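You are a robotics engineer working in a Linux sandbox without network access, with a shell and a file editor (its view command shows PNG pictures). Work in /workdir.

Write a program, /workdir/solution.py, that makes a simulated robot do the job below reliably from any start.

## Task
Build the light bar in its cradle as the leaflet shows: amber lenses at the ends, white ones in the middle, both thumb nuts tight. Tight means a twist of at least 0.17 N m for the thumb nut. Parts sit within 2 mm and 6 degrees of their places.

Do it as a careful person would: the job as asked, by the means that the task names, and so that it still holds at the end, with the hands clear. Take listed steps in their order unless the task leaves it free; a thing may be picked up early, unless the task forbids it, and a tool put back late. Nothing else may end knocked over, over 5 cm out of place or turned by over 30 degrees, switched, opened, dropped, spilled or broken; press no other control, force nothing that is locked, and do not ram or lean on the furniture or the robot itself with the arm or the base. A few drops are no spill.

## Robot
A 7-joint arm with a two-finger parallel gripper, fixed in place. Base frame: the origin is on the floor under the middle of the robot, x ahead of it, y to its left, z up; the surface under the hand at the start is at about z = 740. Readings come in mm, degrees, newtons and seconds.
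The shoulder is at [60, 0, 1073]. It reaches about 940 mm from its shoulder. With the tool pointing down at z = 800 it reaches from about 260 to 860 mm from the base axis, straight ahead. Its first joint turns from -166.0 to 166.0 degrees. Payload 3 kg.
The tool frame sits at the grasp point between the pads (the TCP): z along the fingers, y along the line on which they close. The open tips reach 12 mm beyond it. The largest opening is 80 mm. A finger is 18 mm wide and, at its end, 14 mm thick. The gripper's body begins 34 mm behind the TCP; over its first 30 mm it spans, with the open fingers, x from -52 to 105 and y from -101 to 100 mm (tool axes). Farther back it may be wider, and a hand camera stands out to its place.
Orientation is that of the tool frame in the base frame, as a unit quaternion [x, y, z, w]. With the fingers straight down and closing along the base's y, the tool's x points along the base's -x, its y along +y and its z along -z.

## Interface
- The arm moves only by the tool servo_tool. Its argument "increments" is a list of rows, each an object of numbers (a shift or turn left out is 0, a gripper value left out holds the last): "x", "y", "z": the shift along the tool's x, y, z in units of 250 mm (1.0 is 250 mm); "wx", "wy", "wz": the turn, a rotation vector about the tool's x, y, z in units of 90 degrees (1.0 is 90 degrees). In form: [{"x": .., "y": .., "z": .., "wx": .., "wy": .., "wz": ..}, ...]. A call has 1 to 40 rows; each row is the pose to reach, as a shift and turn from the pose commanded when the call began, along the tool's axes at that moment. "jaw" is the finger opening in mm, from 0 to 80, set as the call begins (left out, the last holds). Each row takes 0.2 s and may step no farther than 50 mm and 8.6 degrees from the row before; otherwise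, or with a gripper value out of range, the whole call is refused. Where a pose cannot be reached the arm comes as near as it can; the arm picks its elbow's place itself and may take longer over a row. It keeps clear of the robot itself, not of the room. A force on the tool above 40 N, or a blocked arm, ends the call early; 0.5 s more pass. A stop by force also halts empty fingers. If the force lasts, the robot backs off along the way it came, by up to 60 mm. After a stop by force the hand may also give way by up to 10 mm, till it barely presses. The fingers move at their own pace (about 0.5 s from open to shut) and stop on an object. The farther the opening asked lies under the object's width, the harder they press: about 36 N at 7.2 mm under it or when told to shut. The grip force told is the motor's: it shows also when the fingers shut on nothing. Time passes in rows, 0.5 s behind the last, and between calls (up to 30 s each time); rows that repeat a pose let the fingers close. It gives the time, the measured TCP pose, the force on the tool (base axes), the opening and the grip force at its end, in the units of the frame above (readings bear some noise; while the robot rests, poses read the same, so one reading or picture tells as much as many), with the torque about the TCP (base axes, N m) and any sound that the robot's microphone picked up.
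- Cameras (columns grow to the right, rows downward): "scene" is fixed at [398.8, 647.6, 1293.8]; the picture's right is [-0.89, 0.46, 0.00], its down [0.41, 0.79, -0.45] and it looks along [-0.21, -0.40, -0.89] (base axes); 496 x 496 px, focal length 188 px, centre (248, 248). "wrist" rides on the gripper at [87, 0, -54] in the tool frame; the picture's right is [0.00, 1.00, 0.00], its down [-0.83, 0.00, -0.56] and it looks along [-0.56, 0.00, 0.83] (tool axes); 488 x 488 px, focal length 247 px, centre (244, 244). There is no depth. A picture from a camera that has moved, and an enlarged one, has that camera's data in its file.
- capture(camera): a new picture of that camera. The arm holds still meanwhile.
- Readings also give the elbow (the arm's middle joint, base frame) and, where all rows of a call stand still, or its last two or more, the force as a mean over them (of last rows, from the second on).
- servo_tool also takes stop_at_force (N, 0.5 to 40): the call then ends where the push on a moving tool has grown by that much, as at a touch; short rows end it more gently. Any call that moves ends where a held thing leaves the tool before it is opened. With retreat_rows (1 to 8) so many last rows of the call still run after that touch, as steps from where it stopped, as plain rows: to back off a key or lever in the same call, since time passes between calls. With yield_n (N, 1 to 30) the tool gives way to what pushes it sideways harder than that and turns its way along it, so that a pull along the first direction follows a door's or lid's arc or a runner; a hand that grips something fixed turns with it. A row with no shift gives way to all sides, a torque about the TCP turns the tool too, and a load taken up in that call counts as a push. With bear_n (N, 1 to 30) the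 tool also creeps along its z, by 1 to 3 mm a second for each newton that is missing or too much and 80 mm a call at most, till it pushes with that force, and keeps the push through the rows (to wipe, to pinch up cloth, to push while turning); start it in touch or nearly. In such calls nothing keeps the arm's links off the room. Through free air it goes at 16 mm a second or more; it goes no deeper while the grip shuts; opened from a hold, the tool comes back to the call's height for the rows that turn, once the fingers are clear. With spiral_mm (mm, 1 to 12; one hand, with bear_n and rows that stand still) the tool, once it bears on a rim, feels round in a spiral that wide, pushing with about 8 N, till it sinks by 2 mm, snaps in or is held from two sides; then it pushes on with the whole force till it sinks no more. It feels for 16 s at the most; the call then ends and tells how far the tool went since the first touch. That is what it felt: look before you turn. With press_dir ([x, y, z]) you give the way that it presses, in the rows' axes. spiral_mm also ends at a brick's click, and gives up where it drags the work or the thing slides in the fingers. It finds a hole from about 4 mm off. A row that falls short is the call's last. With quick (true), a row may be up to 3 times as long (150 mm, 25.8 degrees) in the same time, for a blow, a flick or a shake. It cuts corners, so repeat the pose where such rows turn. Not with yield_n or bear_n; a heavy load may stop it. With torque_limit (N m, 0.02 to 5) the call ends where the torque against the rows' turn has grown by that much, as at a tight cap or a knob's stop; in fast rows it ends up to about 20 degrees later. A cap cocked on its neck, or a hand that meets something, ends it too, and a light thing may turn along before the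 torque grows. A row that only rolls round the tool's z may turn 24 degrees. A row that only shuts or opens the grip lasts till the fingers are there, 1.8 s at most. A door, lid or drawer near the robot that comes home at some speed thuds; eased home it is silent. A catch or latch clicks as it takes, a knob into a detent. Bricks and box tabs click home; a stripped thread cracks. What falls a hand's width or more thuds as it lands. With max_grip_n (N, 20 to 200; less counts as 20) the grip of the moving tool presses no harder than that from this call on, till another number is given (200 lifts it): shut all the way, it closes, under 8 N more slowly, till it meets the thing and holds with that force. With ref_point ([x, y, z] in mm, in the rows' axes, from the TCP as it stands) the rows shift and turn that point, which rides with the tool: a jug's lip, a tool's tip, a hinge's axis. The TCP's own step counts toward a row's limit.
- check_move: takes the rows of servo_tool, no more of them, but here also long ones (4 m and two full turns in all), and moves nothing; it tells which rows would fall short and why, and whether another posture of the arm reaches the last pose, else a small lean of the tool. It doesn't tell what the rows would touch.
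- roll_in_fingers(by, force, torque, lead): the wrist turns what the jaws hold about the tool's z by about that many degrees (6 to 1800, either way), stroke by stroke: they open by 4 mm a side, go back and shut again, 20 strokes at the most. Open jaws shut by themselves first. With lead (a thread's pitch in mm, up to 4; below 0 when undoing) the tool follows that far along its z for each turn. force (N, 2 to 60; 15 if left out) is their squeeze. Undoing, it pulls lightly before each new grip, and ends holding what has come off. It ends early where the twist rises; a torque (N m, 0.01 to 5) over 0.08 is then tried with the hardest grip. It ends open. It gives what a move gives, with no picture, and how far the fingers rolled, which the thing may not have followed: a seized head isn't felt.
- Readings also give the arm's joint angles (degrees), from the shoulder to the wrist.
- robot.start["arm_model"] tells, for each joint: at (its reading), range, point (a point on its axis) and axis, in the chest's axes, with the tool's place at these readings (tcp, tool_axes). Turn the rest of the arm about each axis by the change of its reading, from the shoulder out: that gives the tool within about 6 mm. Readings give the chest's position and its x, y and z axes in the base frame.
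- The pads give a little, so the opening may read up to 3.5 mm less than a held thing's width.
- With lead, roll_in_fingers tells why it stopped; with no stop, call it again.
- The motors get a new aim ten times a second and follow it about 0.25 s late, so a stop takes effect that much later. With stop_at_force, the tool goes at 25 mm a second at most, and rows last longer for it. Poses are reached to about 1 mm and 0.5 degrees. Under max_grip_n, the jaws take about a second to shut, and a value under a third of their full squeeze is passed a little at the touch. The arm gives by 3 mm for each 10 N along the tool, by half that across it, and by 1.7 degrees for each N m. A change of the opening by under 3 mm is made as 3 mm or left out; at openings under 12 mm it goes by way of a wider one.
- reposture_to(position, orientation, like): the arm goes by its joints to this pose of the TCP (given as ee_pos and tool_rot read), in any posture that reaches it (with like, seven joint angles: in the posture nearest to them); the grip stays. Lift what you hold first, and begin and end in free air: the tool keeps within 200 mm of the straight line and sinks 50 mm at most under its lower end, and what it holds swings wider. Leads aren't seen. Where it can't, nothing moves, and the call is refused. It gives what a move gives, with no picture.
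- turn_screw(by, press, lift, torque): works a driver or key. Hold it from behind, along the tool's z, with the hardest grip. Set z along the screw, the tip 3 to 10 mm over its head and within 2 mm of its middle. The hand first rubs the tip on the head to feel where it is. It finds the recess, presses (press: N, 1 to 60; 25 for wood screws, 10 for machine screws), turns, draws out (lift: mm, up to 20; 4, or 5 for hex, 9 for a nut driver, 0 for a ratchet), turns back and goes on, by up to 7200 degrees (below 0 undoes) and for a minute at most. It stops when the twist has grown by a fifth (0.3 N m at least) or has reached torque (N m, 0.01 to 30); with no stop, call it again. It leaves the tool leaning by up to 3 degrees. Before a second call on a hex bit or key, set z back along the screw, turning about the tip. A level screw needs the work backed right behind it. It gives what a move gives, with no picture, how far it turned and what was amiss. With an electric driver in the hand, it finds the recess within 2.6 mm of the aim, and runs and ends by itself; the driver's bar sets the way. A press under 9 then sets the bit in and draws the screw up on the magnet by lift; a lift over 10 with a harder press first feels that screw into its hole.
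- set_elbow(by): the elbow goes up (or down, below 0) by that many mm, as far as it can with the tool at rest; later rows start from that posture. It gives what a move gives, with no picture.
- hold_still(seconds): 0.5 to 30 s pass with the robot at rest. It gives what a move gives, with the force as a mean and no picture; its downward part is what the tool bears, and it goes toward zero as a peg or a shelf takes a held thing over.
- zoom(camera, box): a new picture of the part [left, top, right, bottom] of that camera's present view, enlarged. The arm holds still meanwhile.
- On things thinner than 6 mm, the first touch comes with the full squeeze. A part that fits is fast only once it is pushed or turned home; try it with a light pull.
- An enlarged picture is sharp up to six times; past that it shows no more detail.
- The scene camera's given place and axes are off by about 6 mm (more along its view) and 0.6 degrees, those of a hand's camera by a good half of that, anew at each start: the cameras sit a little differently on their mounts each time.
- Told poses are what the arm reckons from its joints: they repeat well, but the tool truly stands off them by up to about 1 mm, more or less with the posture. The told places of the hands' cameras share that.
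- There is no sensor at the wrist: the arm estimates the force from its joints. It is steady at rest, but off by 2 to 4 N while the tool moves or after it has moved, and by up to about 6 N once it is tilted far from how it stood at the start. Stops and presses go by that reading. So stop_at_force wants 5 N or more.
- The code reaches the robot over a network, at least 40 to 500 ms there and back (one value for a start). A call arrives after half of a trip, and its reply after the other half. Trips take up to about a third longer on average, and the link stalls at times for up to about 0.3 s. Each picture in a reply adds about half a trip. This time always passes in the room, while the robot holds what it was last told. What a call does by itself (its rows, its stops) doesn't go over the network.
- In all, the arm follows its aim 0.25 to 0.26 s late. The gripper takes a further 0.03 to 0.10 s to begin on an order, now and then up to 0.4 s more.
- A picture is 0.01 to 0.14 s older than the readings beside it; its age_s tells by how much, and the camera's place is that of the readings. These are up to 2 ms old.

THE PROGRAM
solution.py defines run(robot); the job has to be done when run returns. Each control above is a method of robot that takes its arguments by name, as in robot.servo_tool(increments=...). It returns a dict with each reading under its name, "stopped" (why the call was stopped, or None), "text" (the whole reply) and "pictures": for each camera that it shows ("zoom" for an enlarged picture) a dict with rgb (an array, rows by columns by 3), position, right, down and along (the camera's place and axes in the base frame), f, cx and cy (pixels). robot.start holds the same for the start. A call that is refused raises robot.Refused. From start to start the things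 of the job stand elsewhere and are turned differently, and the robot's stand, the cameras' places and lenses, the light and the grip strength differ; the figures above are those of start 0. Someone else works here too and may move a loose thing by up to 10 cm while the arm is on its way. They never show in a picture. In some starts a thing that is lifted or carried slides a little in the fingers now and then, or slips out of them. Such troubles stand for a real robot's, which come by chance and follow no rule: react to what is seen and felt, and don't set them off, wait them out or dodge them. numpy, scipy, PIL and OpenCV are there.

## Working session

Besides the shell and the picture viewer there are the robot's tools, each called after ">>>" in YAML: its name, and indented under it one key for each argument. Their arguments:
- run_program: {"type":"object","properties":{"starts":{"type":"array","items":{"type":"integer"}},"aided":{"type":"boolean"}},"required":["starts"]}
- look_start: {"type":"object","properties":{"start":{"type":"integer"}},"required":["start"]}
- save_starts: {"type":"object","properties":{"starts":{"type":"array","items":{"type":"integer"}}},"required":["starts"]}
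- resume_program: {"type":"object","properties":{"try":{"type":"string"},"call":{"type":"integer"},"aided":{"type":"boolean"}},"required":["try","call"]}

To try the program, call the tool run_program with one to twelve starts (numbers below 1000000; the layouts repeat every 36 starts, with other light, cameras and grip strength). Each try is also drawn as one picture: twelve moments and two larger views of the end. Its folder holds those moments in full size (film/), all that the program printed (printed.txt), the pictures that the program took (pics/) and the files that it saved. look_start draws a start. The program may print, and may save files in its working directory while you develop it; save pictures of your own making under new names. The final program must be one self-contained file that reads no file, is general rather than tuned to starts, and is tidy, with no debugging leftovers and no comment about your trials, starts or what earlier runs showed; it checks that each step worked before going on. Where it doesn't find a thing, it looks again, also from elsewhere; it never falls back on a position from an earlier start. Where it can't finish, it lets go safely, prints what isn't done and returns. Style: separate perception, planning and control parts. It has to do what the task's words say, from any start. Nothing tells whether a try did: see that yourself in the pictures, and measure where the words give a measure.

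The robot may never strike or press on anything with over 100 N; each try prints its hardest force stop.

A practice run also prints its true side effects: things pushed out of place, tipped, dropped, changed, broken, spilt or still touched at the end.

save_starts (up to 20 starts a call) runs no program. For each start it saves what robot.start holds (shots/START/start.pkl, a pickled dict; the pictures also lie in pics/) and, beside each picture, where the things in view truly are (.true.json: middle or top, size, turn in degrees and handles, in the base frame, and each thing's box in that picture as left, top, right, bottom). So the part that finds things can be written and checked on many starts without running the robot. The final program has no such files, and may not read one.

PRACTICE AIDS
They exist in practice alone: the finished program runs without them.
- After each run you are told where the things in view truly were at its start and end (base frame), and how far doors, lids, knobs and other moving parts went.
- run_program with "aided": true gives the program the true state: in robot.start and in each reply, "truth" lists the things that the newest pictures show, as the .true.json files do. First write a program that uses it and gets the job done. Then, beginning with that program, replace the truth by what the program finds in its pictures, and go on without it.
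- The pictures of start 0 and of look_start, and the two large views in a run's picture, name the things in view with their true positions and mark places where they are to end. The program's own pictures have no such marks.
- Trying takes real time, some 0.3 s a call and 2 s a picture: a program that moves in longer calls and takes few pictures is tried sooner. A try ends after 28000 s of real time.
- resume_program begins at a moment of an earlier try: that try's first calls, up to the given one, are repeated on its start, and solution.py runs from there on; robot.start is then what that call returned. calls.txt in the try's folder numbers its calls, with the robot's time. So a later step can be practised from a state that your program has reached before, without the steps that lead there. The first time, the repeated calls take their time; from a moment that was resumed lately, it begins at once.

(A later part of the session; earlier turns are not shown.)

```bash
            self.arm.travel(tool_pose(transform(cradle, (x, 0, z)), heading(cradle) + turn))
            for opening in (20, 80) if len(finger_views) < 2 else ():
                self.arm.jaws(opening)
                span = [(20, -opening / 2 - 25, 0), (-20, opening / 2 + 25, 0)]
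                picture = self.eye.close(transform(self.arm.tool, span))
                fit = match_fingers(picture)
                note('fingers', fit.support)  #DEV
                if fit.support > 0.6:
                    finger_views.append((picture, fit))
                    self.eye.mount = inverse(fit.pose) @ picture.camera
            picture = self.eye.close(corners(Part(CRADLE, cradle), 15))
            fit = match_widely(picture, CRADLE.shape, cradle, (10, 10, 4, 1, 1, 2))
            note('cradle', fit.support, fit.pieces)  #DEV
            if fit.support > SEEN:
                cradle_views.append((picture, fit))
                cradle = pose(*fit.pose[:2, 3], TABLE_Z, yaw=heading(fit.pose))
        if not cradle_views or len(finger_views + cradle_views) < 3:
            raise Trouble("the hand camera could not be calibrated")
        self.eye.mount, cradle = calibrate(finger_views, cradle_views)
        self.eye.table_tint = table_tint([picture for picture, _ in cradle_views], cradle)
        note('mount', twist(inverse(TOLD_MOUNT) @ self.eye.mount), twist(cradle), abs(calibrate.errors[12:]).max())  #DEV
        return cradle

    def explore(self):
        cradle = self.find_cradle()
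        wides, halves = self.tour(cradle)
        bench = Bench(self.calibrate_camera(cradle))
        for picture in wides + halves:
            picture.remount(self.eye.mount)
            picture.table_tint = self.eye.table_tint
        bench.spot_leaflet(wides)
        self._enter(bench, wides, halves, LOOSE_KINDS)
        return bench

    def look_over(self, bench, frame, kinds):
        """Bring the table around a place up to date."""
        distance, bearing = self.kinematics.polar(frame)
        outward = distance > 480
        distance = np.clip(distance + (-50 if outward else 50), 330, 720)
        goal = tool_pose(self.kinematics.place(distance, bearing, TABLE_Z + 220),
                         bearing + 180 * outward, 20)
        while clearance(goal, 80, cloud_of(bench.everything())) < 12:
            goal = raised(goal, 20)
        self.arm.rise(goal[2, 3])
        self.arm.travel(goal)
        wide = self.eye.wide()
        bench.forget_missing(wide)
        self._enter(bench, [wide], self.eye.halves(), kinds)

    def search(self, bench, kind):
        """Look over the whole table, from new places each time, till such a part turns up."""
        for stops, turn in ((330, 150, -30, -210, -390, -520), 180), ((300, 100, -100, -300), 90):
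            self._enter(bench, *self.tour(bench.cradle.pose, stops, turn), [kind])
            if any(part.kind is kind for part in bench.loose):
                return
        raise Trouble(f"no {kind.name} is to be found")

    @staticmethod
    def _enter(bench, wides, halves, kinds):
        for picture in wides:
            bench.spot(picture, [kind for kind in kinds if kind.long])
        for picture in halves:
            bench.spot(picture, [kind for kind in kinds if not kind.long])
        note('bench', [(p.kind.name, *p.pose[:2, 3].round().tolist(), round(float(p.quality), 2)) for p in bench.scenery + bench.loose])  #DEV


@dataclass
class Load:
    """What the fingers hold; held is its pose in the tool frame."""
    kind: Kind
    held: np.ndarray
    width: float


class Builder:
    """Works through the leaflet, checking each step before the next."""

    def __init__(self, robot):
        self.kinematics = Kinematics(robot.start)
        self.arm = Arm(robot, self.kinematics)
        self.eye = Eye(robot, self.arm)
        self.scout = Scout(robot, self.kinematics, self.arm, self.eye)
        self.todo = leaflet_steps()
        self.bench = self.load = None

    def build(self):
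        self.bench = self.bench or self.scout.explore()
        while self.todo:
            step = self.todo[0]
            checkpoint(self)  #DEV
            if step.kind is COVER:
                self.inspect()
            self.fit(step)
            self.bench.done.append(step)
            if step.kind is NUT:
                self.tighten(step)
            self.todo.pop(0)

    def fit(self, step):
        for _ in range(10):
            try:
                self.pick(*self.approach(step.kind))
                if self.place(step):
                    return
                self.park()
            except Trouble as trouble:
                print(f"{step}: {trouble}")
                note('!! trouble', trouble)  #DEV
                self.recover()
        raise Trouble(f"the {step} could not be fitted")

    def recover(self):
        """Free the hand and look afresh at the place where something went wrong."""
        if self.load and self.arm.grips(self.load.width):
            self.park()
        else:
            self.let_go()
            self.look_over(self.arm.tool)

    def look_over(self, frame):
        self.scout.look_over(self.bench, frame, {step.kind for step in self.todo})

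    # ---- Picking ----

    def grasps(self, part):
        return plan_grasps(self.kinematics, part, cloud_of(self.bench.everything(part)),
                           self.kinematics.wrist_turn(self.arm.tool))

    def choose(self, kind):
        """Of the surest sightings of this kind, the one that is easiest to take."""
        if not any(part.kind is kind for part in self.bench.loose):
            self.scout.search(self.bench, kind)
        parts = sorted((part for part in self.bench.loose if part.kind is kind),
                       key=lambda part: -part.quality)
        parts = parts[:sum(step.kind is kind for step in self.todo)]
        return min(parts, key=lambda part: next((grasp.cost for grasp in self.grasps(part)), np.inf))

    def approach(self, kind):
        """Hover over a part and see it from close by. Gives the part and the grasp for it."""
        for _ in range(6):
            part = self.choose(kind)
            height = 90 if kind.long else 55
            if not any(self.arm.travel(raised(grasp.tool, height))
                       for grasp in itertools.islice(self.grasps(part), 4)):
                self.look_over(part.pose)
            elif not self.bench.confirm(self.eye.close(corners(part, 25)), part):
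                self.look_over(part.pose)
            else:
                for grasp in self.grasps(part):
                    if np.linalg.norm(twist(inverse(self.arm.tool) @ grasp.tool)[3:]) < 8:
                        return part, grasp
        raise Trouble(f"no {kind.name} can be got at")

    def pick(self, part, grasp):
        note('grasp', part.pose[:2, 3], round(self.kinematics.polar(part.pose)[0]), 'tilt', round(tool_tilt(grasp.tool)), grasp.opening, round(grasp.cost))  #DEV
        path = [raised(grasp.tool, height) for height in (42, 4, 2, 0)]
        if not self.arm.follow(path, jaw=grasp.opening, stop_at_force=8):
            if self.arm.tool[2, 3] > grasp.tool[2, 3] + 2.5:
                raise Trouble("the fingers met something on the way down")
            self.arm.follow([raised(self.arm.tool, 1.5)])
        self.arm.jaws(grasp.width - 10) or self.arm.jaws(grasp.width - 10)
        state(self.arm, 'shut')  #DEV
        if not self.arm.grips(grasp.width):
            raise Trouble("the fingers did not close on the part")
        self.bench.loose.remove(part)
        self.load = Load(part.kind, inverse(self.arm.tool) @ part.pose, grasp.width)

    # ---- Carrying ----

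    def held_part(self):
        return Part(self.load.kind, self.arm.tool @ self.load.held)

    def check_grip(self):
        if not self.arm.grips(self.load.width):
            raise Trouble("the part slipped out of the fingers")

    def carry(self, goal):
        for _ in range(2):
            arrived = self.arm.follow(plan_carry(
                self.kinematics, self.arm.aim, goal, self.load.kind, self.load.held,
                cloud_of(self.bench.everything())))
            self.check_grip()
            if arrived:
                return
        raise Trouble("the arm was stopped while carrying")

    def measure_load(self, *also):
        """See how the part sits in the fingers, in a picture that also holds these points."""
        picture = self.eye.close(np.concatenate([corners(self.held_part(), 12), *also]))
        fit = match_widely(picture, self.load.kind.shape, picture.tool @ self.load.held,
                           (4, 4, 4, 6, 6, 3), faces_of(self.bench.built))
        note('held', twist(inverse(picture.tool @ self.load.held) @ fit.pose), round(fit.support, 2), fit.pieces)  #DEV
        if fit.support < SEEN:
            raise Trouble("the part is not seen in the fingers")
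        self.load.held = inverse(picture.tool) @ fit.pose
        return picture

    def let_go(self):
        opening = self.load.width + 9 if self.load else self.arm.opening + 9
        self.load = None
        self.arm.rise(max(TRAVEL_Z, self.arm.aim[2, 3] + 2), pause=3, jaw=min(opening, 80.0))

    def park(self):
        """Set the held part down on the table."""
        goal = plan_parking(self.kinematics, self.bench, self.load.kind, self.load.held,
                            self.arm.tool)
        if goal is None:
            raise Trouble("there is no room to set the part down")
        note('!! park', goal[:3, 3])  #DEV
        self.carry(raised(goal, 30))
        self.arm.follow([raised(goal, height) for height in (8, 6, 4, 2, 0, -2)], stop_at_force=8)
        part = self.held_part()
        self.bench.enter(Part(part.kind, pose(*part.pose[:2, 3], TABLE_Z, yaw=heading(part.pose)), 1))
        self.let_go()

    # ---- Placing ----

    def place(self, step):
        """Seat the held part and let go; false if it has to be taken in another way first."""
        proud = THREAD + 1.5 if step.kind is NUT else 1.5
        seat = self.bench.seated(step).pose
        for wobble in (0.8 * (step.kind is COVER), 0.8, 1.2, 1.6):
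            if not self.turn_to_fit(step, seat):
                return False
            self.carry(raised(seat, max(step.entry + 28, 52)) @ inverse(self.load.held))
            picture = self.measure_load(corners(self.bench.seated(step), 30))
            seat = self.bench.measure_seat(picture, step, self.held_part())
            hovering = self.load.held
            if not self.turn_to_fit(step, seat):
                return False
            if not np.allclose(hovering, self.load.held):
                continue
            self.arm.follow(plan_entry(step, seat, self.load.held, wobble),
                            stop_at_force=8 + 4 * wobble)
            state(self.arm, 'in')  #DEV
            self.check_grip()
            self.measure_load()
            note('seated', twist(inverse(seat) @ self.held_part().pose))  #DEV
            if is_home(step.kind, inverse(seat) @ self.held_part().pose, proud + 1):
                break
            note('!! not in')  #DEV
        else:
            return False
        self.let_go()
        picture = self.eye.close(corners(self.bench.seated(step), 20))
        if not is_home(step.kind, self.bench.measure_placed(picture, step), proud):
            raise Trouble("the part does not sit in its place")
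        return True

    def turn_to_fit(self, step, seat):
        held = plan_placing(self.kinematics, step, seat, self.load.held, self.load.width,
                            cloud_of(self.bench.everything()))
        if held is not None:
            self.load.held = held
        return held is not None

    def inspect(self):
        """A last look at the open bar."""
        self.arm.travel(tool_pose(transform(self.bench.bar, (0, 20, 170)),
                                  heading(self.bench.bar) + 90))
        picture = self.eye.close(corners(self.bench.cradle))
        self.bench.measure_bar(picture)
        for step in self.bench.done:  #DEV
            if step.kind not in (MODULE, REFLECTOR): self.bench.measure_placed(picture, step)  #DEV

    def tighten(self, step):
        """Run a thumb nut down its stud till it is both on the cover and tight."""
        stop = ""
        for _ in range(8):
            picture = self.eye.close(corners(self.bench.seated(step), 15))
            offset = self.bench.measure_placed(picture, step)
            if offset is None:
                raise Trouble("the thumb nut is not on its stud")
            if "torque asked for" in stop and is_home(NUT, offset, 1.5):
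                return
            middle = transform(self.bench.seated(step).pose @ offset, (0, 0, TIP_REACH + 2.5))
            grip = tool_pose(middle, heading(self.arm.aim))
            self.arm.follow([grip], stop_at_force=8)
            stop = self.arm.roll(by=1800, force=25, torque=NUT_TORQUE, lead=PITCH)
            note('roll', [l for l in self.arm.reading['text'].split('\n') if l.split(':')[0] not in QUIET])  #DEV
        raise Trouble("the thumb nut does not come tight")

    def withdraw(self):
        """Leave nothing in the fingers and take the hand clear of the work."""
        if self.load and self.arm.grips(self.load.width):
            self.park()
        self.let_go()
        self.arm.rise(TABLE_Z + 220)


def run(robot):
    builder = Builder(robot)
    try:
        builder.build()
    except (Trouble, robot.Refused) as trouble:
        print(f"Stopped: {trouble}. Not done: {', '.join(map(str, builder.todo))}.")
    else:
        print("The light bar is built and both thumb nuts are tight.")
    builder.withdraw()
EOF
sed -i 's/^STUD_TOP = 73.0/STUD_TOP = 73.0\nTHREAD = 6.5  # how far a thumb nut runs down from where it first rests on its stud\nPITCH = 1.0\nNUT_TORQUE = 0.3/' src/20_parts.py
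cat > dev/tail.py <<'EOF'

# ---- dev tail ----
import pickle,time as _time,io
np.set_printoptions(precision=2,suppress=True,linewidth=170)
LOG=open('log.txt','w'); T0=_time.time(); CALLS=[0]; PICS=[]
QUIET={'time_s','tool_rot','joint angles','elbow','chest position','chest axes',"joints allow a turn about the tool's z of",'truth','mean force'}
def note(*a): print(f'[{CALLS[0]} p{len(PICS)}]',*a,file=LOG,flush=True)
def state(a,tag): r=a.reading; note('   ',tag,r['ee_pos'],'F',r['force'],'w',r['gripper_width'],r['finger_force'],(r['stopped'] or '')[:18])
KINDS={k.name:k for k in LOOSE_KINDS+(LEAFLET,)}
def checkpoint(b):
    note('==',b.todo[0],'t',b.arm.reading['time_s'],'real',round(_time.time()-T0))
    P=lambda ps:[(p.kind.name,p.pose,p.quality) for p in ps]
    pickle.dump(dict(mount=b.eye.mount,tint=b.eye.table_tint,cradle=b.bench.cradle.pose,bar=b.bench.bar,scenery=P(b.bench.scenery),loose=P(b.bench.loose),done=len(b.bench.done),aim=b.arm.aim,
        reading={k:v for k,v in b.arm.reading.items() if k not in('pictures','truth')}),open(f'ck{CALLS[0]:03d}.pkl','wb'))
class Proxy:
    def __init__(s,r): s.r=r; s.start=r.start; s.Refused=r.Refused
    def __getattr__(s,n):
        def f(**k):
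            CALLS[0]+=1; out=getattr(s.r,n)(**k)
            if out.get('pictures'):
                PICS.append(1)
                if 'truth' in out: print(len(PICS),[(t['name'],t['centre'],t.get('yaw'),t.get('tilt')) for t in out['truth']],file=open('truth.txt','a'))
            for l in out['text'].split('\n'):
                if any(w in l.lower() for w in('sound','heard','thud','crack','click')): note('!! sound',l)
            return out
        return f
def restore(robot,path):
    c=pickle.load(open(path,'rb')); robot=Proxy(robot); robot.start=pickle.load(open('/workdir/shots/0/start.pkl','rb')); b=Builder(robot); CALLS[0]=int(path[-7:-4])
    b.eye.mount,b.eye.table_tint=c['mount'],c['tint']; b.bench=B=Bench(c['cradle']); B.bar=c['bar']
    B.scenery,B.loose=([Part(KINDS[n],p,q) for n,p,q in c[k]] for k in('scenery','loose')); B.done=b.todo[:c['done']]; b.todo=b.todo[c['done']:]
    b.arm.reading,b.arm.aim=c['reading'],c['aim']; return b
_run=run
def run(robot):
    _run(Proxy(robot)); note('== end real',round(_time.time()-T0))
EOF
cat > dev/mk.sh <<'EOF'
#!/bin/sh
# mk.sh final | mk.sh [extra tail files]
cd /workdir
if [ "$1" = final ]; then cat src/*.py | grep -v '#DEV$' > solution.py; else cat src/*.py dev/tail.py "$@" > solution.py; fi
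python3 -m py_compile solution.py && rm -rf __pycache__
EOF
chmod +x dev/mk.sh; echo "
Builder.tighten=lambda s,st: None" > dev/nonut.py; dev/mk.sh dev/nonut.py
sed -i "s|^open('/tmp/sol_dev.py','w').write(_src)|open('/tmp/sol_dev.py','w').write(_src+'\\\\ndef note(*a): pass\\\\n')|" dev/lib.py
cat > dev/t10.py <<'EOF'
# planning over all layouts, from truth + scene-picture cradle/leaflet
from lib import *
out={}
for s in range(36):
    st=pickle.load(open(f'/workdir/shots/{s}/start.pkl','rb')); K=Kinematics(st); pic=Picture(st['pictures']['scene'])
    cr=Scout(types.SimpleNamespace(start=st),K,None,None).find_cradle(); B=Bench(cr)
    pic=Picture(st['pictures']['scene'],table_tint=table_tint([pic],cr)); 
    F=[p for p in find(pic,LEAFLET,middle=cr[:2,3],extent=500.) if (inverse(cr)@p.pose)[1,3]>80 and p.quality>.5]; B.scenery=sorted(F,key=lambda p:-p.quality)[:1]
    B.loose=[Part(k,p,1) for k,p in truth(s)]; out[s]=cr,[p.pose for p in B.scenery]
    line=f'{s} start {twist(inverse(cr)@pose(*st["ee_pos"]))[:3].round()} r{K.polar(cr)[0]:.0f} leaf {[twist(inverse(cr)@p.pose)[[0,1,5]].round() for p in B.scenery]}'; t=time.time()
    for step in leaflet_steps():
        c=[p for p in B.loose if p.kind is step.kind]
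        if c:
            gs=[(next(plan_grasps(K,p,cloud_of(B.everything(p)),0),None),p) for p in c]; g,p=min(gs,key=lambda x:x[0].cost if x[0] else 1e9); B.loose.remove(p)
            if g is None: line+=f' | NOGRASP {step} r{K.polar(p.pose)[0]:.0f}'
            else:
                held=inverse(g.tool)@p.pose; h=plan_placing(K,step,B.seated(step).pose,held,g.width,cloud_of(B.everything()))
                if g.cost>16 or h is None: line+=f' | {step.kind.name[:8]} r{K.polar(p.pose)[0]:.0f} t{tool_tilt(g.tool):.0f} c{g.cost:.0f}'+('' if h is not None else ' park' if plan_parking(K,B,p.kind,held,g.tool) is not None else ' NOPARK')
                if h is not None:
                    path=plan_carry(K,g.tool,raised(B.seated(step).pose,max(step.entry+28,52))@inverse(h),p.kind,h,cloud_of(B.everything()))
                    bad=sum(K.posture(x) is None for x in path)
                    if bad or max(x[2,3] for x in path)>900: line+=f' | PATH {step} bad{bad} z{max(x[2,3] for x in path):.0f}'
        B.done.append(step)
    print(line,f'{time.time()-t:.0f}s',flush=True)
pickle.dump(out,open('/tmp/lay.pkl','wb'))
EOF
cd dev; python3 t10.py
```

```text
0 start [ 10. -11. 332.] r541 leaf [array([ -3., 168.,  -0.])] | LED modu r818 t-20 c60 park | reflecto r839 t-20 c36 | end bloc r621 t10 c50 park | NOGRASP window cover r657 2s
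1 start [ 320. -118.  245.] r536 leaf [array([ -2., 206.,   3.])] | NOGRASP reflector at +97 mm r855 | end bloc r608 t20 c27 | NOGRASP window cover r675 1s
2 start [-247.  -48.  267.] r398 leaf [] | heat sin r278 t20 c29 1s
3 start [-346.  -86.  298.] r473 leaf [array([ 27., 232.,  -4.])] | reflecto r802 t10 c19 | amber le r798 t10 c20 1s
4 start [223.  -8. 245.] r483 leaf [array([-24., 239.,   3.])] | NOGRASP LED module at +97 mm r834 | end bloc r624 t-0 c19 1s
5 start [152. -27. 320.] r469 leaf [array([ 32., 235.,   4.])] | reflecto r800 t10 c19 1s
6 start [-182. -198.  292.] r440 leaf [array([-18., 217.,   1.])] | end bloc r270 t10 c18 | NOGRASP window cover r543 1s
7 start [-328. -107.  271.] r514 leaf [array([-79., 237., -10.])] | NOGRASP window cover r618 1s
8 start [191.  23. 332.] r435 leaf [array([108., 219.,   5.])] | heat sin r282 t10 c19 | reflecto r822 t10 c20 | PATH reflector at +45 mm bad0 z958 | reflecto r735 t-10 c29 | PATH reflector at +97 mm bad0 z906 | NOGRASP window cover r560 1s
9 start [-87. -16. 289.] r418 leaf [array([  9., 199.,   1.])] | heat sin r278 t20 c29 | LED modu r399 t30 c73 park | NOGRASP reflector at +97 mm r713 | NOGRASP window cover r523 1s
10 start [-285. -110.  323.] r425 leaf [] | end bloc r267 t20 c29 1s
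11 start [-134.  -68.  244.] r428 leaf [] | NOGRASP heat sink r348 | driver b r248 t30 c38 park | reflecto r249 t20 c28 1s
12 start [-215. -189.  343.] r497 leaf [array([ -9., 216.,  -3.])] | window c r639 t-0 c17 1s
13 start [-118. -214.  278.] r556 leaf [array([ 35., 222.,  -5.])] | LED modu r575 t-0 c35 park | reflecto r813 t10 c21 | NOGRASP window cover r657 1s
14 start [ 409. -113.  245.] r480 leaf [array([-75., 219.,  -2.])] | NOGRASP window cover r590 1s
15 start [160. -34. 322.] r457 leaf [array([ 36., 198.,  -7.])] | driver b r287 t10 c19 | LED modu r844 t20 c37 | white le r285 t10 c18 | PATH end block at -137 mm bad0 z948 | NOGRASP window cover r550 1s
16 start [-111. -107.  284.] r503 leaf [array([-12., 228.,  -3.])] | reflecto r802 t10 c21 | NOGRASP end block at -137 mm r840 1s
17 start [-398. -119.  327.] r510 leaf [array([ 10., 239.,   8.])] | driver b r458 t-0 c20 | NOGRASP LED module at +97 mm r817 | reflecto r842 t20 c30 | PATH reflector at +97 mm bad0 z923 1s
18 start [201. -30. 283.] r483 leaf [array([ 11., 217.,  -5.])] | reflecto r803 t-10 c27 | PATH amber lens at +97 mm bad0 z928 | end bloc r500 t-0 c35 park | NOGRASP window cover r648 1s
19 start [270. -79. 282.] r413 leaf [array([ 66., 245.,   1.])] | heat sin r294 t10 c18 | LED modu r843 t20 c31 | PATH LED module at +97 mm bad0 z919 1s
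20 start [ 57. -83. 345.] r453 leaf [array([ 27., 247.,   5.])] | heat sin r295 t10 c18 | reflecto r815 t10 c20 | white le r278 t10 c18 | window c r619 t-0 c21 1s
21 start [-385.  -74.  240.] r409 leaf [array([ 39., 240.,  -0.])] | LED modu r209 t30 c39 park | window c r577 t10 c36 1s
22 start [145.  34. 253.] r420 leaf [array([-44., 235.,  -2.])] | LED modu r687 t-0 c40 park | end bloc r645 t-20 c37 park 1s
23 start [-21.  11. 314.] r412 leaf [array([ 52., 225.,   4.])] | heat sin r283 t10 c19 | LED modu r720 t10 c20 | PATH LED module at +97 mm bad0 z909 | NOGRASP window cover r531 1s
24 start [-103. -102.  276.] r527 leaf [array([-45., 238.,  -3.])] | NOGRASP window cover r647 1s
25 start [-225. -162.  239.] r411 leaf [array([  7., 192.,   2.])] | heat sin r288 t10 c19 | LED modu r640 t-0 c33 park | LED modu r722 t-20 c65 park | end bloc r692 t-20 c63 park | NOGRASP window cover r540 1s
26 start [ -43. -110.  286.] r474 leaf [array([ 69., 225.,  -0.])] | NOGRASP heat sink r394 | LED modu r803 t10 c45 park | window c r598 t10 c30 1s
27 start [-66. -31. 278.] r431 leaf [array([ -0., 183.,  -3.])] | heat sin r287 t10 c19 | NOGRASP LED module at +97 mm r583 | NOGRASP window cover r514 1s
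28 start [150. -25. 280.] r403 leaf [array([-43., 247.,   5.])] | heat sin r285 t10 c19 | LED modu r703 t-0 c17 | NOGRASP window cover r515 1s
29 start [ 375. -127.  242.] r511 leaf [array([ 12., 248.,   2.])] | driver b r382 t-0 c19 | LED modu r812 t10 c20 | LED modu r663 t20 c43 | reflecto r808 t10 c20 | NOGRASP window cover r620 1s
30 start [-121.  -64.  255.] r532 leaf [array([ 36., 209.,  10.])] | reflecto r799 t10 c20 | reflecto r862 t40 c50 park | NOGRASP window cover r632 1s
31 start [ -33. -127.  244.] r472 leaf [array([ 38., 229.,  -1.])] | LED modu r834 t20 c31 | NOGRASP reflector at +97 mm r823 1s
32 start [ -54. -118.  303.] r522 leaf [array([-13., 173.,   1.])] | LED modu r577 t-0 c34 park | NOGRASP window cover r623 1s
33 start [-193.  -34.  299.] r419 leaf [array([ -9., 246.,   0.])] | heat sin r298 t10 c18 | LED modu r293 t10 c18 | LED modu r652 t10 c20 1s
34 start [-166.  -46.  263.] r423 leaf [] | LED modu r806 t10 c19 1s
35 start [-72. -21. 252.] r506 leaf [array([-20., 193.,  -1.])] | LED modu r813 t10 c20 | LED modu r676 t10 c21 | NOGRASP LED module at +97 mm r849 | reflecto r809 t10 c19 | NOGRASP window cover r565 1s
```

```bash
cd /workdir && wc -l src/*.py dev/*.py && cat src/00_head.py src/10_shape.py src/20_parts.py
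```

```text
    78 src/00_head.py
    98 src/10_shape.py
   157 src/20_parts.py
   131 src/30_match.py
   110 src/35_find.py
    44 src/38_calib.py
   147 src/40_bench.py
    79 src/50_kin.py
   193 src/55_plan.py
   110 src/70_arm.py
   346 src/80_build.py
    62 dev/base.py
    19 dev/e1.py
    24 dev/e2.py
     9 dev/e3.py
    14 dev/e4.py
    69 dev/e5.py
    13 dev/e6.py
    25 dev/g1.py
    29 dev/g2.py
    57 dev/g3.py
    24 dev/g4.py
    34 dev/g5.py
    61 dev/geo.py
    32 dev/lib.py
     9 dev/m.py
    13 dev/mont.py
     2 dev/nonut.py
    20 dev/stat.py
    11 dev/t1.py
    25 dev/t10.py
    10 dev/t2.py
     9 dev/t3.py
     9 dev/t4.py
    35 dev/t5.py
    10 dev/t6.py
    15 dev/t7.py
    23 dev/t8.py
    17 dev/t9.py
    34 dev/tail.py
  2207 total
"""Build the four-spot light bar in its cradle.

Units are mm, degrees and newtons. A pose is a 4 x 4 matrix. A part's frame sits in the
middle of its underside, with x along the finished bar and z up.
"""
import itertools
from dataclasses import dataclass, field
from functools import cache, cached_property

import cv2
import numpy as np
from scipy import ndimage
from scipy.optimize import least_squares
from scipy.spatial.transform import Rotation

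TABLE_Z = 740.0


class Trouble(Exception):
    """A step did not work; it may be tried again."""


# ======================================================================================
# Geometry
# ======================================================================================

def rotation(vector):
    """Rotation matrix of a rotation vector in degrees."""
    return cv2.Rodrigues(np.radians(np.asarray(vector, float)))[0]


def pose(x=0.0, y=0.0, z=0.0, roll=0.0, pitch=0.0, yaw=0.0):
    """Pose from a shift and a rotation vector."""
    result = np.eye(4)
    result[:3, :3] = rotation([roll, pitch, yaw])
    result[:3, 3] = x, y, z
    return result


def twist(frame):
    """The six numbers from which pose() would build this frame."""
    return np.r_[frame[:3, 3], Rotation.from_matrix(frame[:3, :3]).as_rotvec(degrees=True)]


def inverse(frame):
    return np.linalg.inv(frame)


def transform(frame, points):
    return np.asarray(points, float) @ frame[:3, :3].T + frame[:3, 3]


def wrap(angle, period=360.0):
    return (angle + period / 2) % period - period / 2


def heading(frame):
    """Turn about the vertical, read from the y axis so that it suits parts and the tool."""
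    return float(np.degrees(np.arctan2(-frame[0, 1], frame[1, 1])))


def lean(frame):
    """Angle between the frame's z axis and straight up."""
    return float(np.degrees(np.arccos(np.clip(frame[2, 2], -1, 1))))


def gap(first, second):
    """Level distance between two frames."""
    return float(np.linalg.norm(first[:2, 3] - second[:2, 3]))


def raised(frame, height):
    return pose(z=height) @ frame


def unit(vectors):
    return vectors / (np.linalg.norm(vectors, axis=-1, keepdims=True) + 1e-12)


class Shape:
    """What a camera can see of a body: short edge pieces, round sides, and opaque faces."""

    def __init__(self, piece=9.0):
        self.piece = piece
        self.edges = np.zeros((0, 2, 3))
        self.faces = np.zeros((0, 4, 3))
        self.rods = []

    def line(self, start, end, margin=1.0):
        start, end = np.array(start, float), np.array(end, float)
        length = np.linalg.norm(end - start)
        if length >= 2 * margin + 2:
            count = max(1, round((length - 2 * margin) / self.piece))
            stops = np.linspace(margin, length - margin, count + 1)
            points = start + np.outer(stops / length, end - start)
            self.edges = np.r_[self.edges, np.stack([points[:-1], points[1:]], 1)]
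        return self

    def loft(self, *rings, rounded=0.0):
        """Join level rectangles; rounded corners show no edge."""
        loops = ring_corners(rings)
        for loop, side in itertools.product(loops, range(4)):
            self.line(loop[side - 1], loop[side], 1.0 + rounded)
        if not rounded:
            for start, end in zip(loops[:-1].reshape(-1, 3), loops[1:].reshape(-1, 3)):
                if start[2] != end[2]:
                    self.line(start, end)
        return self._skin(loops)

    def hide(self, *rings):
        """Like loft, but with no edges to look for."""
        return self._skin(ring_corners(rings))

    def solid(self, *rings, rounded=0.0):
        """A loft that is closed at both ends."""
        return self.loft(*rings, rounded=rounded).panel(rings[0]).panel(rings[-1])

    def panel(self, outline):
        self.faces = np.r_[self.faces, ring_corners([outline])]
        return self

    def circle(self, radius, z, x=0.0, y=0.0, count=8):
        angles = np.arange(count) * 2 * np.pi / count
        outward = np.c_[np.cos(angles), np.sin(angles), 0 * angles]
        along = np.cross([0, 0, 1], outward) * np.sqrt(0.14 * radius)
        middles = outward * (radius - 0.02) + [x, y, z]
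        self.edges = np.r_[self.edges, np.stack([middles - along, middles + along], 1)]
        return self

    def rod(self, radius, bottom, top, x=0.0, y=0.0):
        self.rods.append((radius, bottom, top, x, y))
        angles = np.arange(12) * np.pi / 6
        loop = 0.97 * radius * np.c_[np.cos(angles), np.sin(angles), 0 * angles]
        return self._skin(np.array([loop + [x, y, bottom], loop + [x, y, top]]))

    def _skin(self, loops):
        turned = np.roll(loops, 1, axis=1)
        quads = np.stack([loops[:-1], turned[:-1], turned[1:], loops[1:]], 2)
        self.faces = np.r_[self.faces, quads.reshape(-1, 4, 3)]
        return self

    def edges_from(self, eye):
        """All edge pieces, with the outlines of the round sides as seen from this point."""
        outlines = Shape(self.piece)
        for radius, bottom, top, x, y in self.rods:
            towards = np.arctan2(eye[1] - y, eye[0] - x)
            distance = np.hypot(eye[0] - x, eye[1] - y)
            for side in (-1, 1) if distance > 2 * radius else ():
                angle = towards + side * np.arccos(radius / distance)
                foot = x + radius * np.cos(angle), y + radius * np.sin(angle)
                outlines.line((*foot, bottom), (*foot, top))
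        return np.r_[self.edges, outlines.edges]


def ring(half_x, half_y, z, x=0.0):
    """A level rectangle as (x0, x1, y0, y1, z)."""
    return x - half_x, x + half_x, -half_y, half_y, z


def ring_corners(rings):
    return np.array([[(x0, y0, z), (x1, y0, z), (x1, y1, z), (x0, y1, z)]
                     for x0, x1, y0, y1, z in rings], float)


def hidden(points, eye, faces):
    """Which of the points have one of the (flat, convex) faces between them and the eye."""
    if not len(faces):
        return np.zeros(len(points), bool)
    rays, corners = points - eye, faces - eye
    normals = unit(np.cross(corners[:, 2] - corners[:, 0], corners[:, 3] - corners[:, 1]))
    depths = np.einsum("fk,fk->f", normals, corners[:, 0])
    behind = (rays @ normals.T - depths) * np.sign(depths) > 0.05
    walls = np.cross(corners, np.roll(corners, -1, axis=1)) * np.sign(depths)[:, None, None]
    inside = (rays @ walls.reshape(-1, 3).T).reshape(len(points), len(faces), 4).min(2) > 0
    return (behind & inside).any(1)


# ======================================================================================
# The kit
# ======================================================================================

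STUD_X = 137.0
SPOTS_X = (-97.0, -45.0, 45.0, 97.0)
CRADLE_FLOOR = 6.3
STUD_TOP = 73.0
THREAD = 6.5  # how far a thumb nut runs down from where it first rests on its stud
PITCH = 1.0
NUT_TORQUE = 0.3
ENDS = (-1, 1)


def cradle_shape():
    shape = Shape(17).solid(ring(174.6, 41.6, 0), ring(174.6, 41.6, 6))
    for end in ENDS:
        wall, lip, back, nose = end * 150.4, end * 153.9, end * 160.4, end * 120.4
        shape.solid((wall, back, -38.4, 38.4, 6), (wall, back, -38.4, 38.4, 13),
                    (lip, back, -38.4, 38.4, 18))
        for side in ENDS:
            shape.solid((nose, wall, side * 28.4, side * 38.4, 6),
                        (nose, wall, side * 28.4, side * 38.4, 13),
                        (nose, wall, side * 31.9, side * 38.4, 18))
    return shape


def sink_shape():
    shape = Shape(14).solid(ring(150, 28, 0), ring(150, 28, 23.5), rounded=1)
    shape.loft(ring(119, 22, 24), rounded=1)
    for end in ENDS:
        shape.rod(2.95, 27, 61, end * STUD_X).rod(2.95, 62, 72, end * STUD_X)
        shape.circle(2.0, STUD_TOP, end * STUD_X)
        for x, y in (0, end * 17), *((spot + end * 16, 0) for spot in SPOTS_X):
            shape.circle(1.5, 24, x, y, count=12).hide(*((x - 1.4, x + 1.4, y - 1.4, y + 1.4, z)
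                                                         for z in (24.8, 30)))
    return shape


def driver_shape():
    shape = Shape().solid(ring(18, 22, 0), ring(18, 22, 26)).loft(ring(15, 11, 26.1))
    return shape.circle(1.8, 26.1, y=17).circle(1.8, 26.1, y=-17)


def module_shape():
    shape = Shape().solid(ring(20, 20, 0), ring(20, 20, 10)).loft(ring(8, 8, 14.1))
    return shape.panel(ring(12, 12, 12.5)).circle(1.8, 10.1, x=16).circle(1.8, 10.1, x=-16)


def reflector_shape():
    profile = (21, 0), (21, 17), (18.5, 17), (17.5, 16), (17.5, 11.5), (12.3, 3), (12.3, 0.1)
    return Shape().loft(*(ring(half, half, z) for half, z in profile), rounded=2)


def lens_shape():
    shape = Shape().solid(ring(21, 21, 4.9), ring(21, 21, 12.2), ring(20.2, 20.2, 13), rounded=2)
    return shape.circle(16.4, 13, count=16).circle(14.9, 13, count=12)


def block_shape():
    shape = Shape(7).solid(ring(11, 24, 1), ring(11, 24, 33), ring(10, 22, 35), rounded=3.5)
    return shape.loft(ring(5, 5, 35), rounded=1)


def cover_shape():
    shape = Shape(14).loft(ring(150, 28, 37)).panel(ring(150, 28, 37))
    for x in SPOTS_X:
        shape.loft(ring(18, 18, 37, x))
    for end in ENDS:
        shape.circle(3.7, 37, end * STUD_X).line((-150, end * 28, 0), (150, end * 28, 0))
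    return shape.hide(ring(150, 28, 0), ring(150, 28, 37))


def nut_shape():
    shape = Shape(5).rod(11.95, 0, 11.5).circle(11.95, 0.5, count=24)
    return shape.circle(11.45, 12, count=24).circle(4.4, 12, count=12)


def leaflet_shape():
    corners = np.array([(-210, 0, 3), (210, 0, 3), (210, 148.5, 260), (-210, 148.5, 260)], float)
    shape = Shape(25).panel((-210, 210, 0, 190, 1))
    for side in range(4):
        shape.line(corners[side - 1], corners[side])
    shape.faces = np.r_[shape.faces, [corners]]
    return shape


@dataclass(frozen=True, eq=False)
class Kind:
    """A sort of part. Patches are (colour, x, y, half x, half y) on its top, later ones on top."""
    name: str
    shape: Shape
    size: tuple
    symmetry: float
    grip_z: float
    patches: tuple

    @property
    def radius(self):
        return np.hypot(*self.size[:2]) / 2

    @property
    def long(self):
        return self.size[0] > 100


CRADLE = Kind("cradle", cradle_shape(), (350, 84, 18), 180, 0, (
    ("dull", 0, 0, 110, 34), *(("blue", end * 155, 0, 4, 36) for end in ENDS),
    *(("blue", end * 136, side * 33.5, 14, 4) for end in ENDS for side in ENDS)))
LEAFLET = Kind("leaflet", leaflet_shape(), (420, 10, 4), 360, 0, (
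    ("dim", 0, -8, 208, 4), ("bright", 0, 8, 208, 4),
    *(("plain", end * 222, -2, 7, 4) for end in ENDS)))
SINK = Kind("heat sink", sink_shape(), (300, 56, 24), 180, 16, (
    ("white", 0, 0, 117, 20), *(("black", end * 136, 0, 13, 27) for end in ENDS)))
DRIVER = Kind("driver block", driver_shape(), (36, 44, 26), 180, 18, (
    ("blue", 0, 0, 17, 21), (None, 0, 0, 18, 13), ("neutral", 0, 0, 13, 9)))
MODULE = Kind("LED module", module_shape(), (40, 40, 14), 180, 14, (
    ("dim", 0, 0, 28, 28), (None, 0, 0, 23, 23), ("white", 0, 0, 18, 18), (None, 0, 0, 10, 10),
    ("yellow", 0, 0, 6, 6)))
REFLECTOR = Kind("reflector", reflector_shape(), (42, 42, 17), 90, 14, (
    ("plain", 0, 0, 30, 30), (None, 0, 0, 24, 24), ("ridge", 0, 0, 21, 21),
    (None, 0, 0, 18, 18), ("dim", 0, 0, 6, 6)))
AMBER_LENS = Kind("amber lens", lens_shape(), (42, 42, 13), 90, 16.5, (
    ("dull", 0, 0, 29, 29), (None, 0, 0, 24, 24), ("amber", 0, 0, 20, 20)))
WHITE_LENS = Kind("white lens", lens_shape(), (42, 42, 13), 90, 16.5, (
    ("dim", 0, 0, 29, 29), (None, 0, 0, 24, 24), ("white", 0, 0, 20, 20),
    ("neutral", 0, 0, 7, 7)))
BLOCK = Kind("end block", block_shape(), (22, 48, 35), 180, 26, (
    ("plain", 0, 0, 25, 38), (None, 0, 0, 18, 31),
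    ("grey", 0, 0, 10, 22), (None, 0, 0, 6, 6), ("black", 0, 0, 2.5, 2.5)))
COVER = Kind("window cover", cover_shape(), (300, 56, 37), 180, 31, (
    ("plain", 0, 0, 168, 46), (None, 0, 0, 158, 36),
    ("black", 0, 0, 149, 27), *((None, x, 0, 19, 19) for x in SPOTS_X)))
NUT = Kind("thumb nut", nut_shape(), (24, 24, 12), 15, 14, (
    ("dull", 0, 0, 20, 20), (None, 0, 0, 15, 15), ("yellow", 0, 0, 8, 8), (None, 0, 0, 4, 4)))
LOOSE_KINDS = SINK, DRIVER, MODULE, REFLECTOR, AMBER_LENS, WHITE_LENS, BLOCK, COVER, NUT

TIP_REACH = 12.3


def hand_shape(opening):
    """The fingers and the palm in the tool frame; only the pads' edges are looked for."""
    shape = Shape(5).hide(ring(20, 100, -35), ring(32, 100, -100))
    for side in ENDS:
        inner, seam, outer = (side * (opening / 2 + depth) for depth in (0, 9.4, 14.35))
        near, far = side * (opening / 2 + 1), side * (opening / 2 + 8)
        for x, z in (8.8, 9.4), (8.8, -5.6), (-8.8, -5.6):
            shape.line((x, near, z), (x, far, z))
        for y in seam, outer:
            shape.line((8.8, y, 9.4), (8.8, y, -5.6))
        shape.hide((-9.5, 9.5, inner, outer + side, 10.2), (-9.5, 9.5, inner, outer + side, -6.3))
        knuckle = side * (opening / 2 + 28)
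        shape.hide((-10, 10, near, outer + 3 * side, -5), (-11, 11, far, knuckle, -22),
                   (-11, 11, far, knuckle, -45))
    return shape
```

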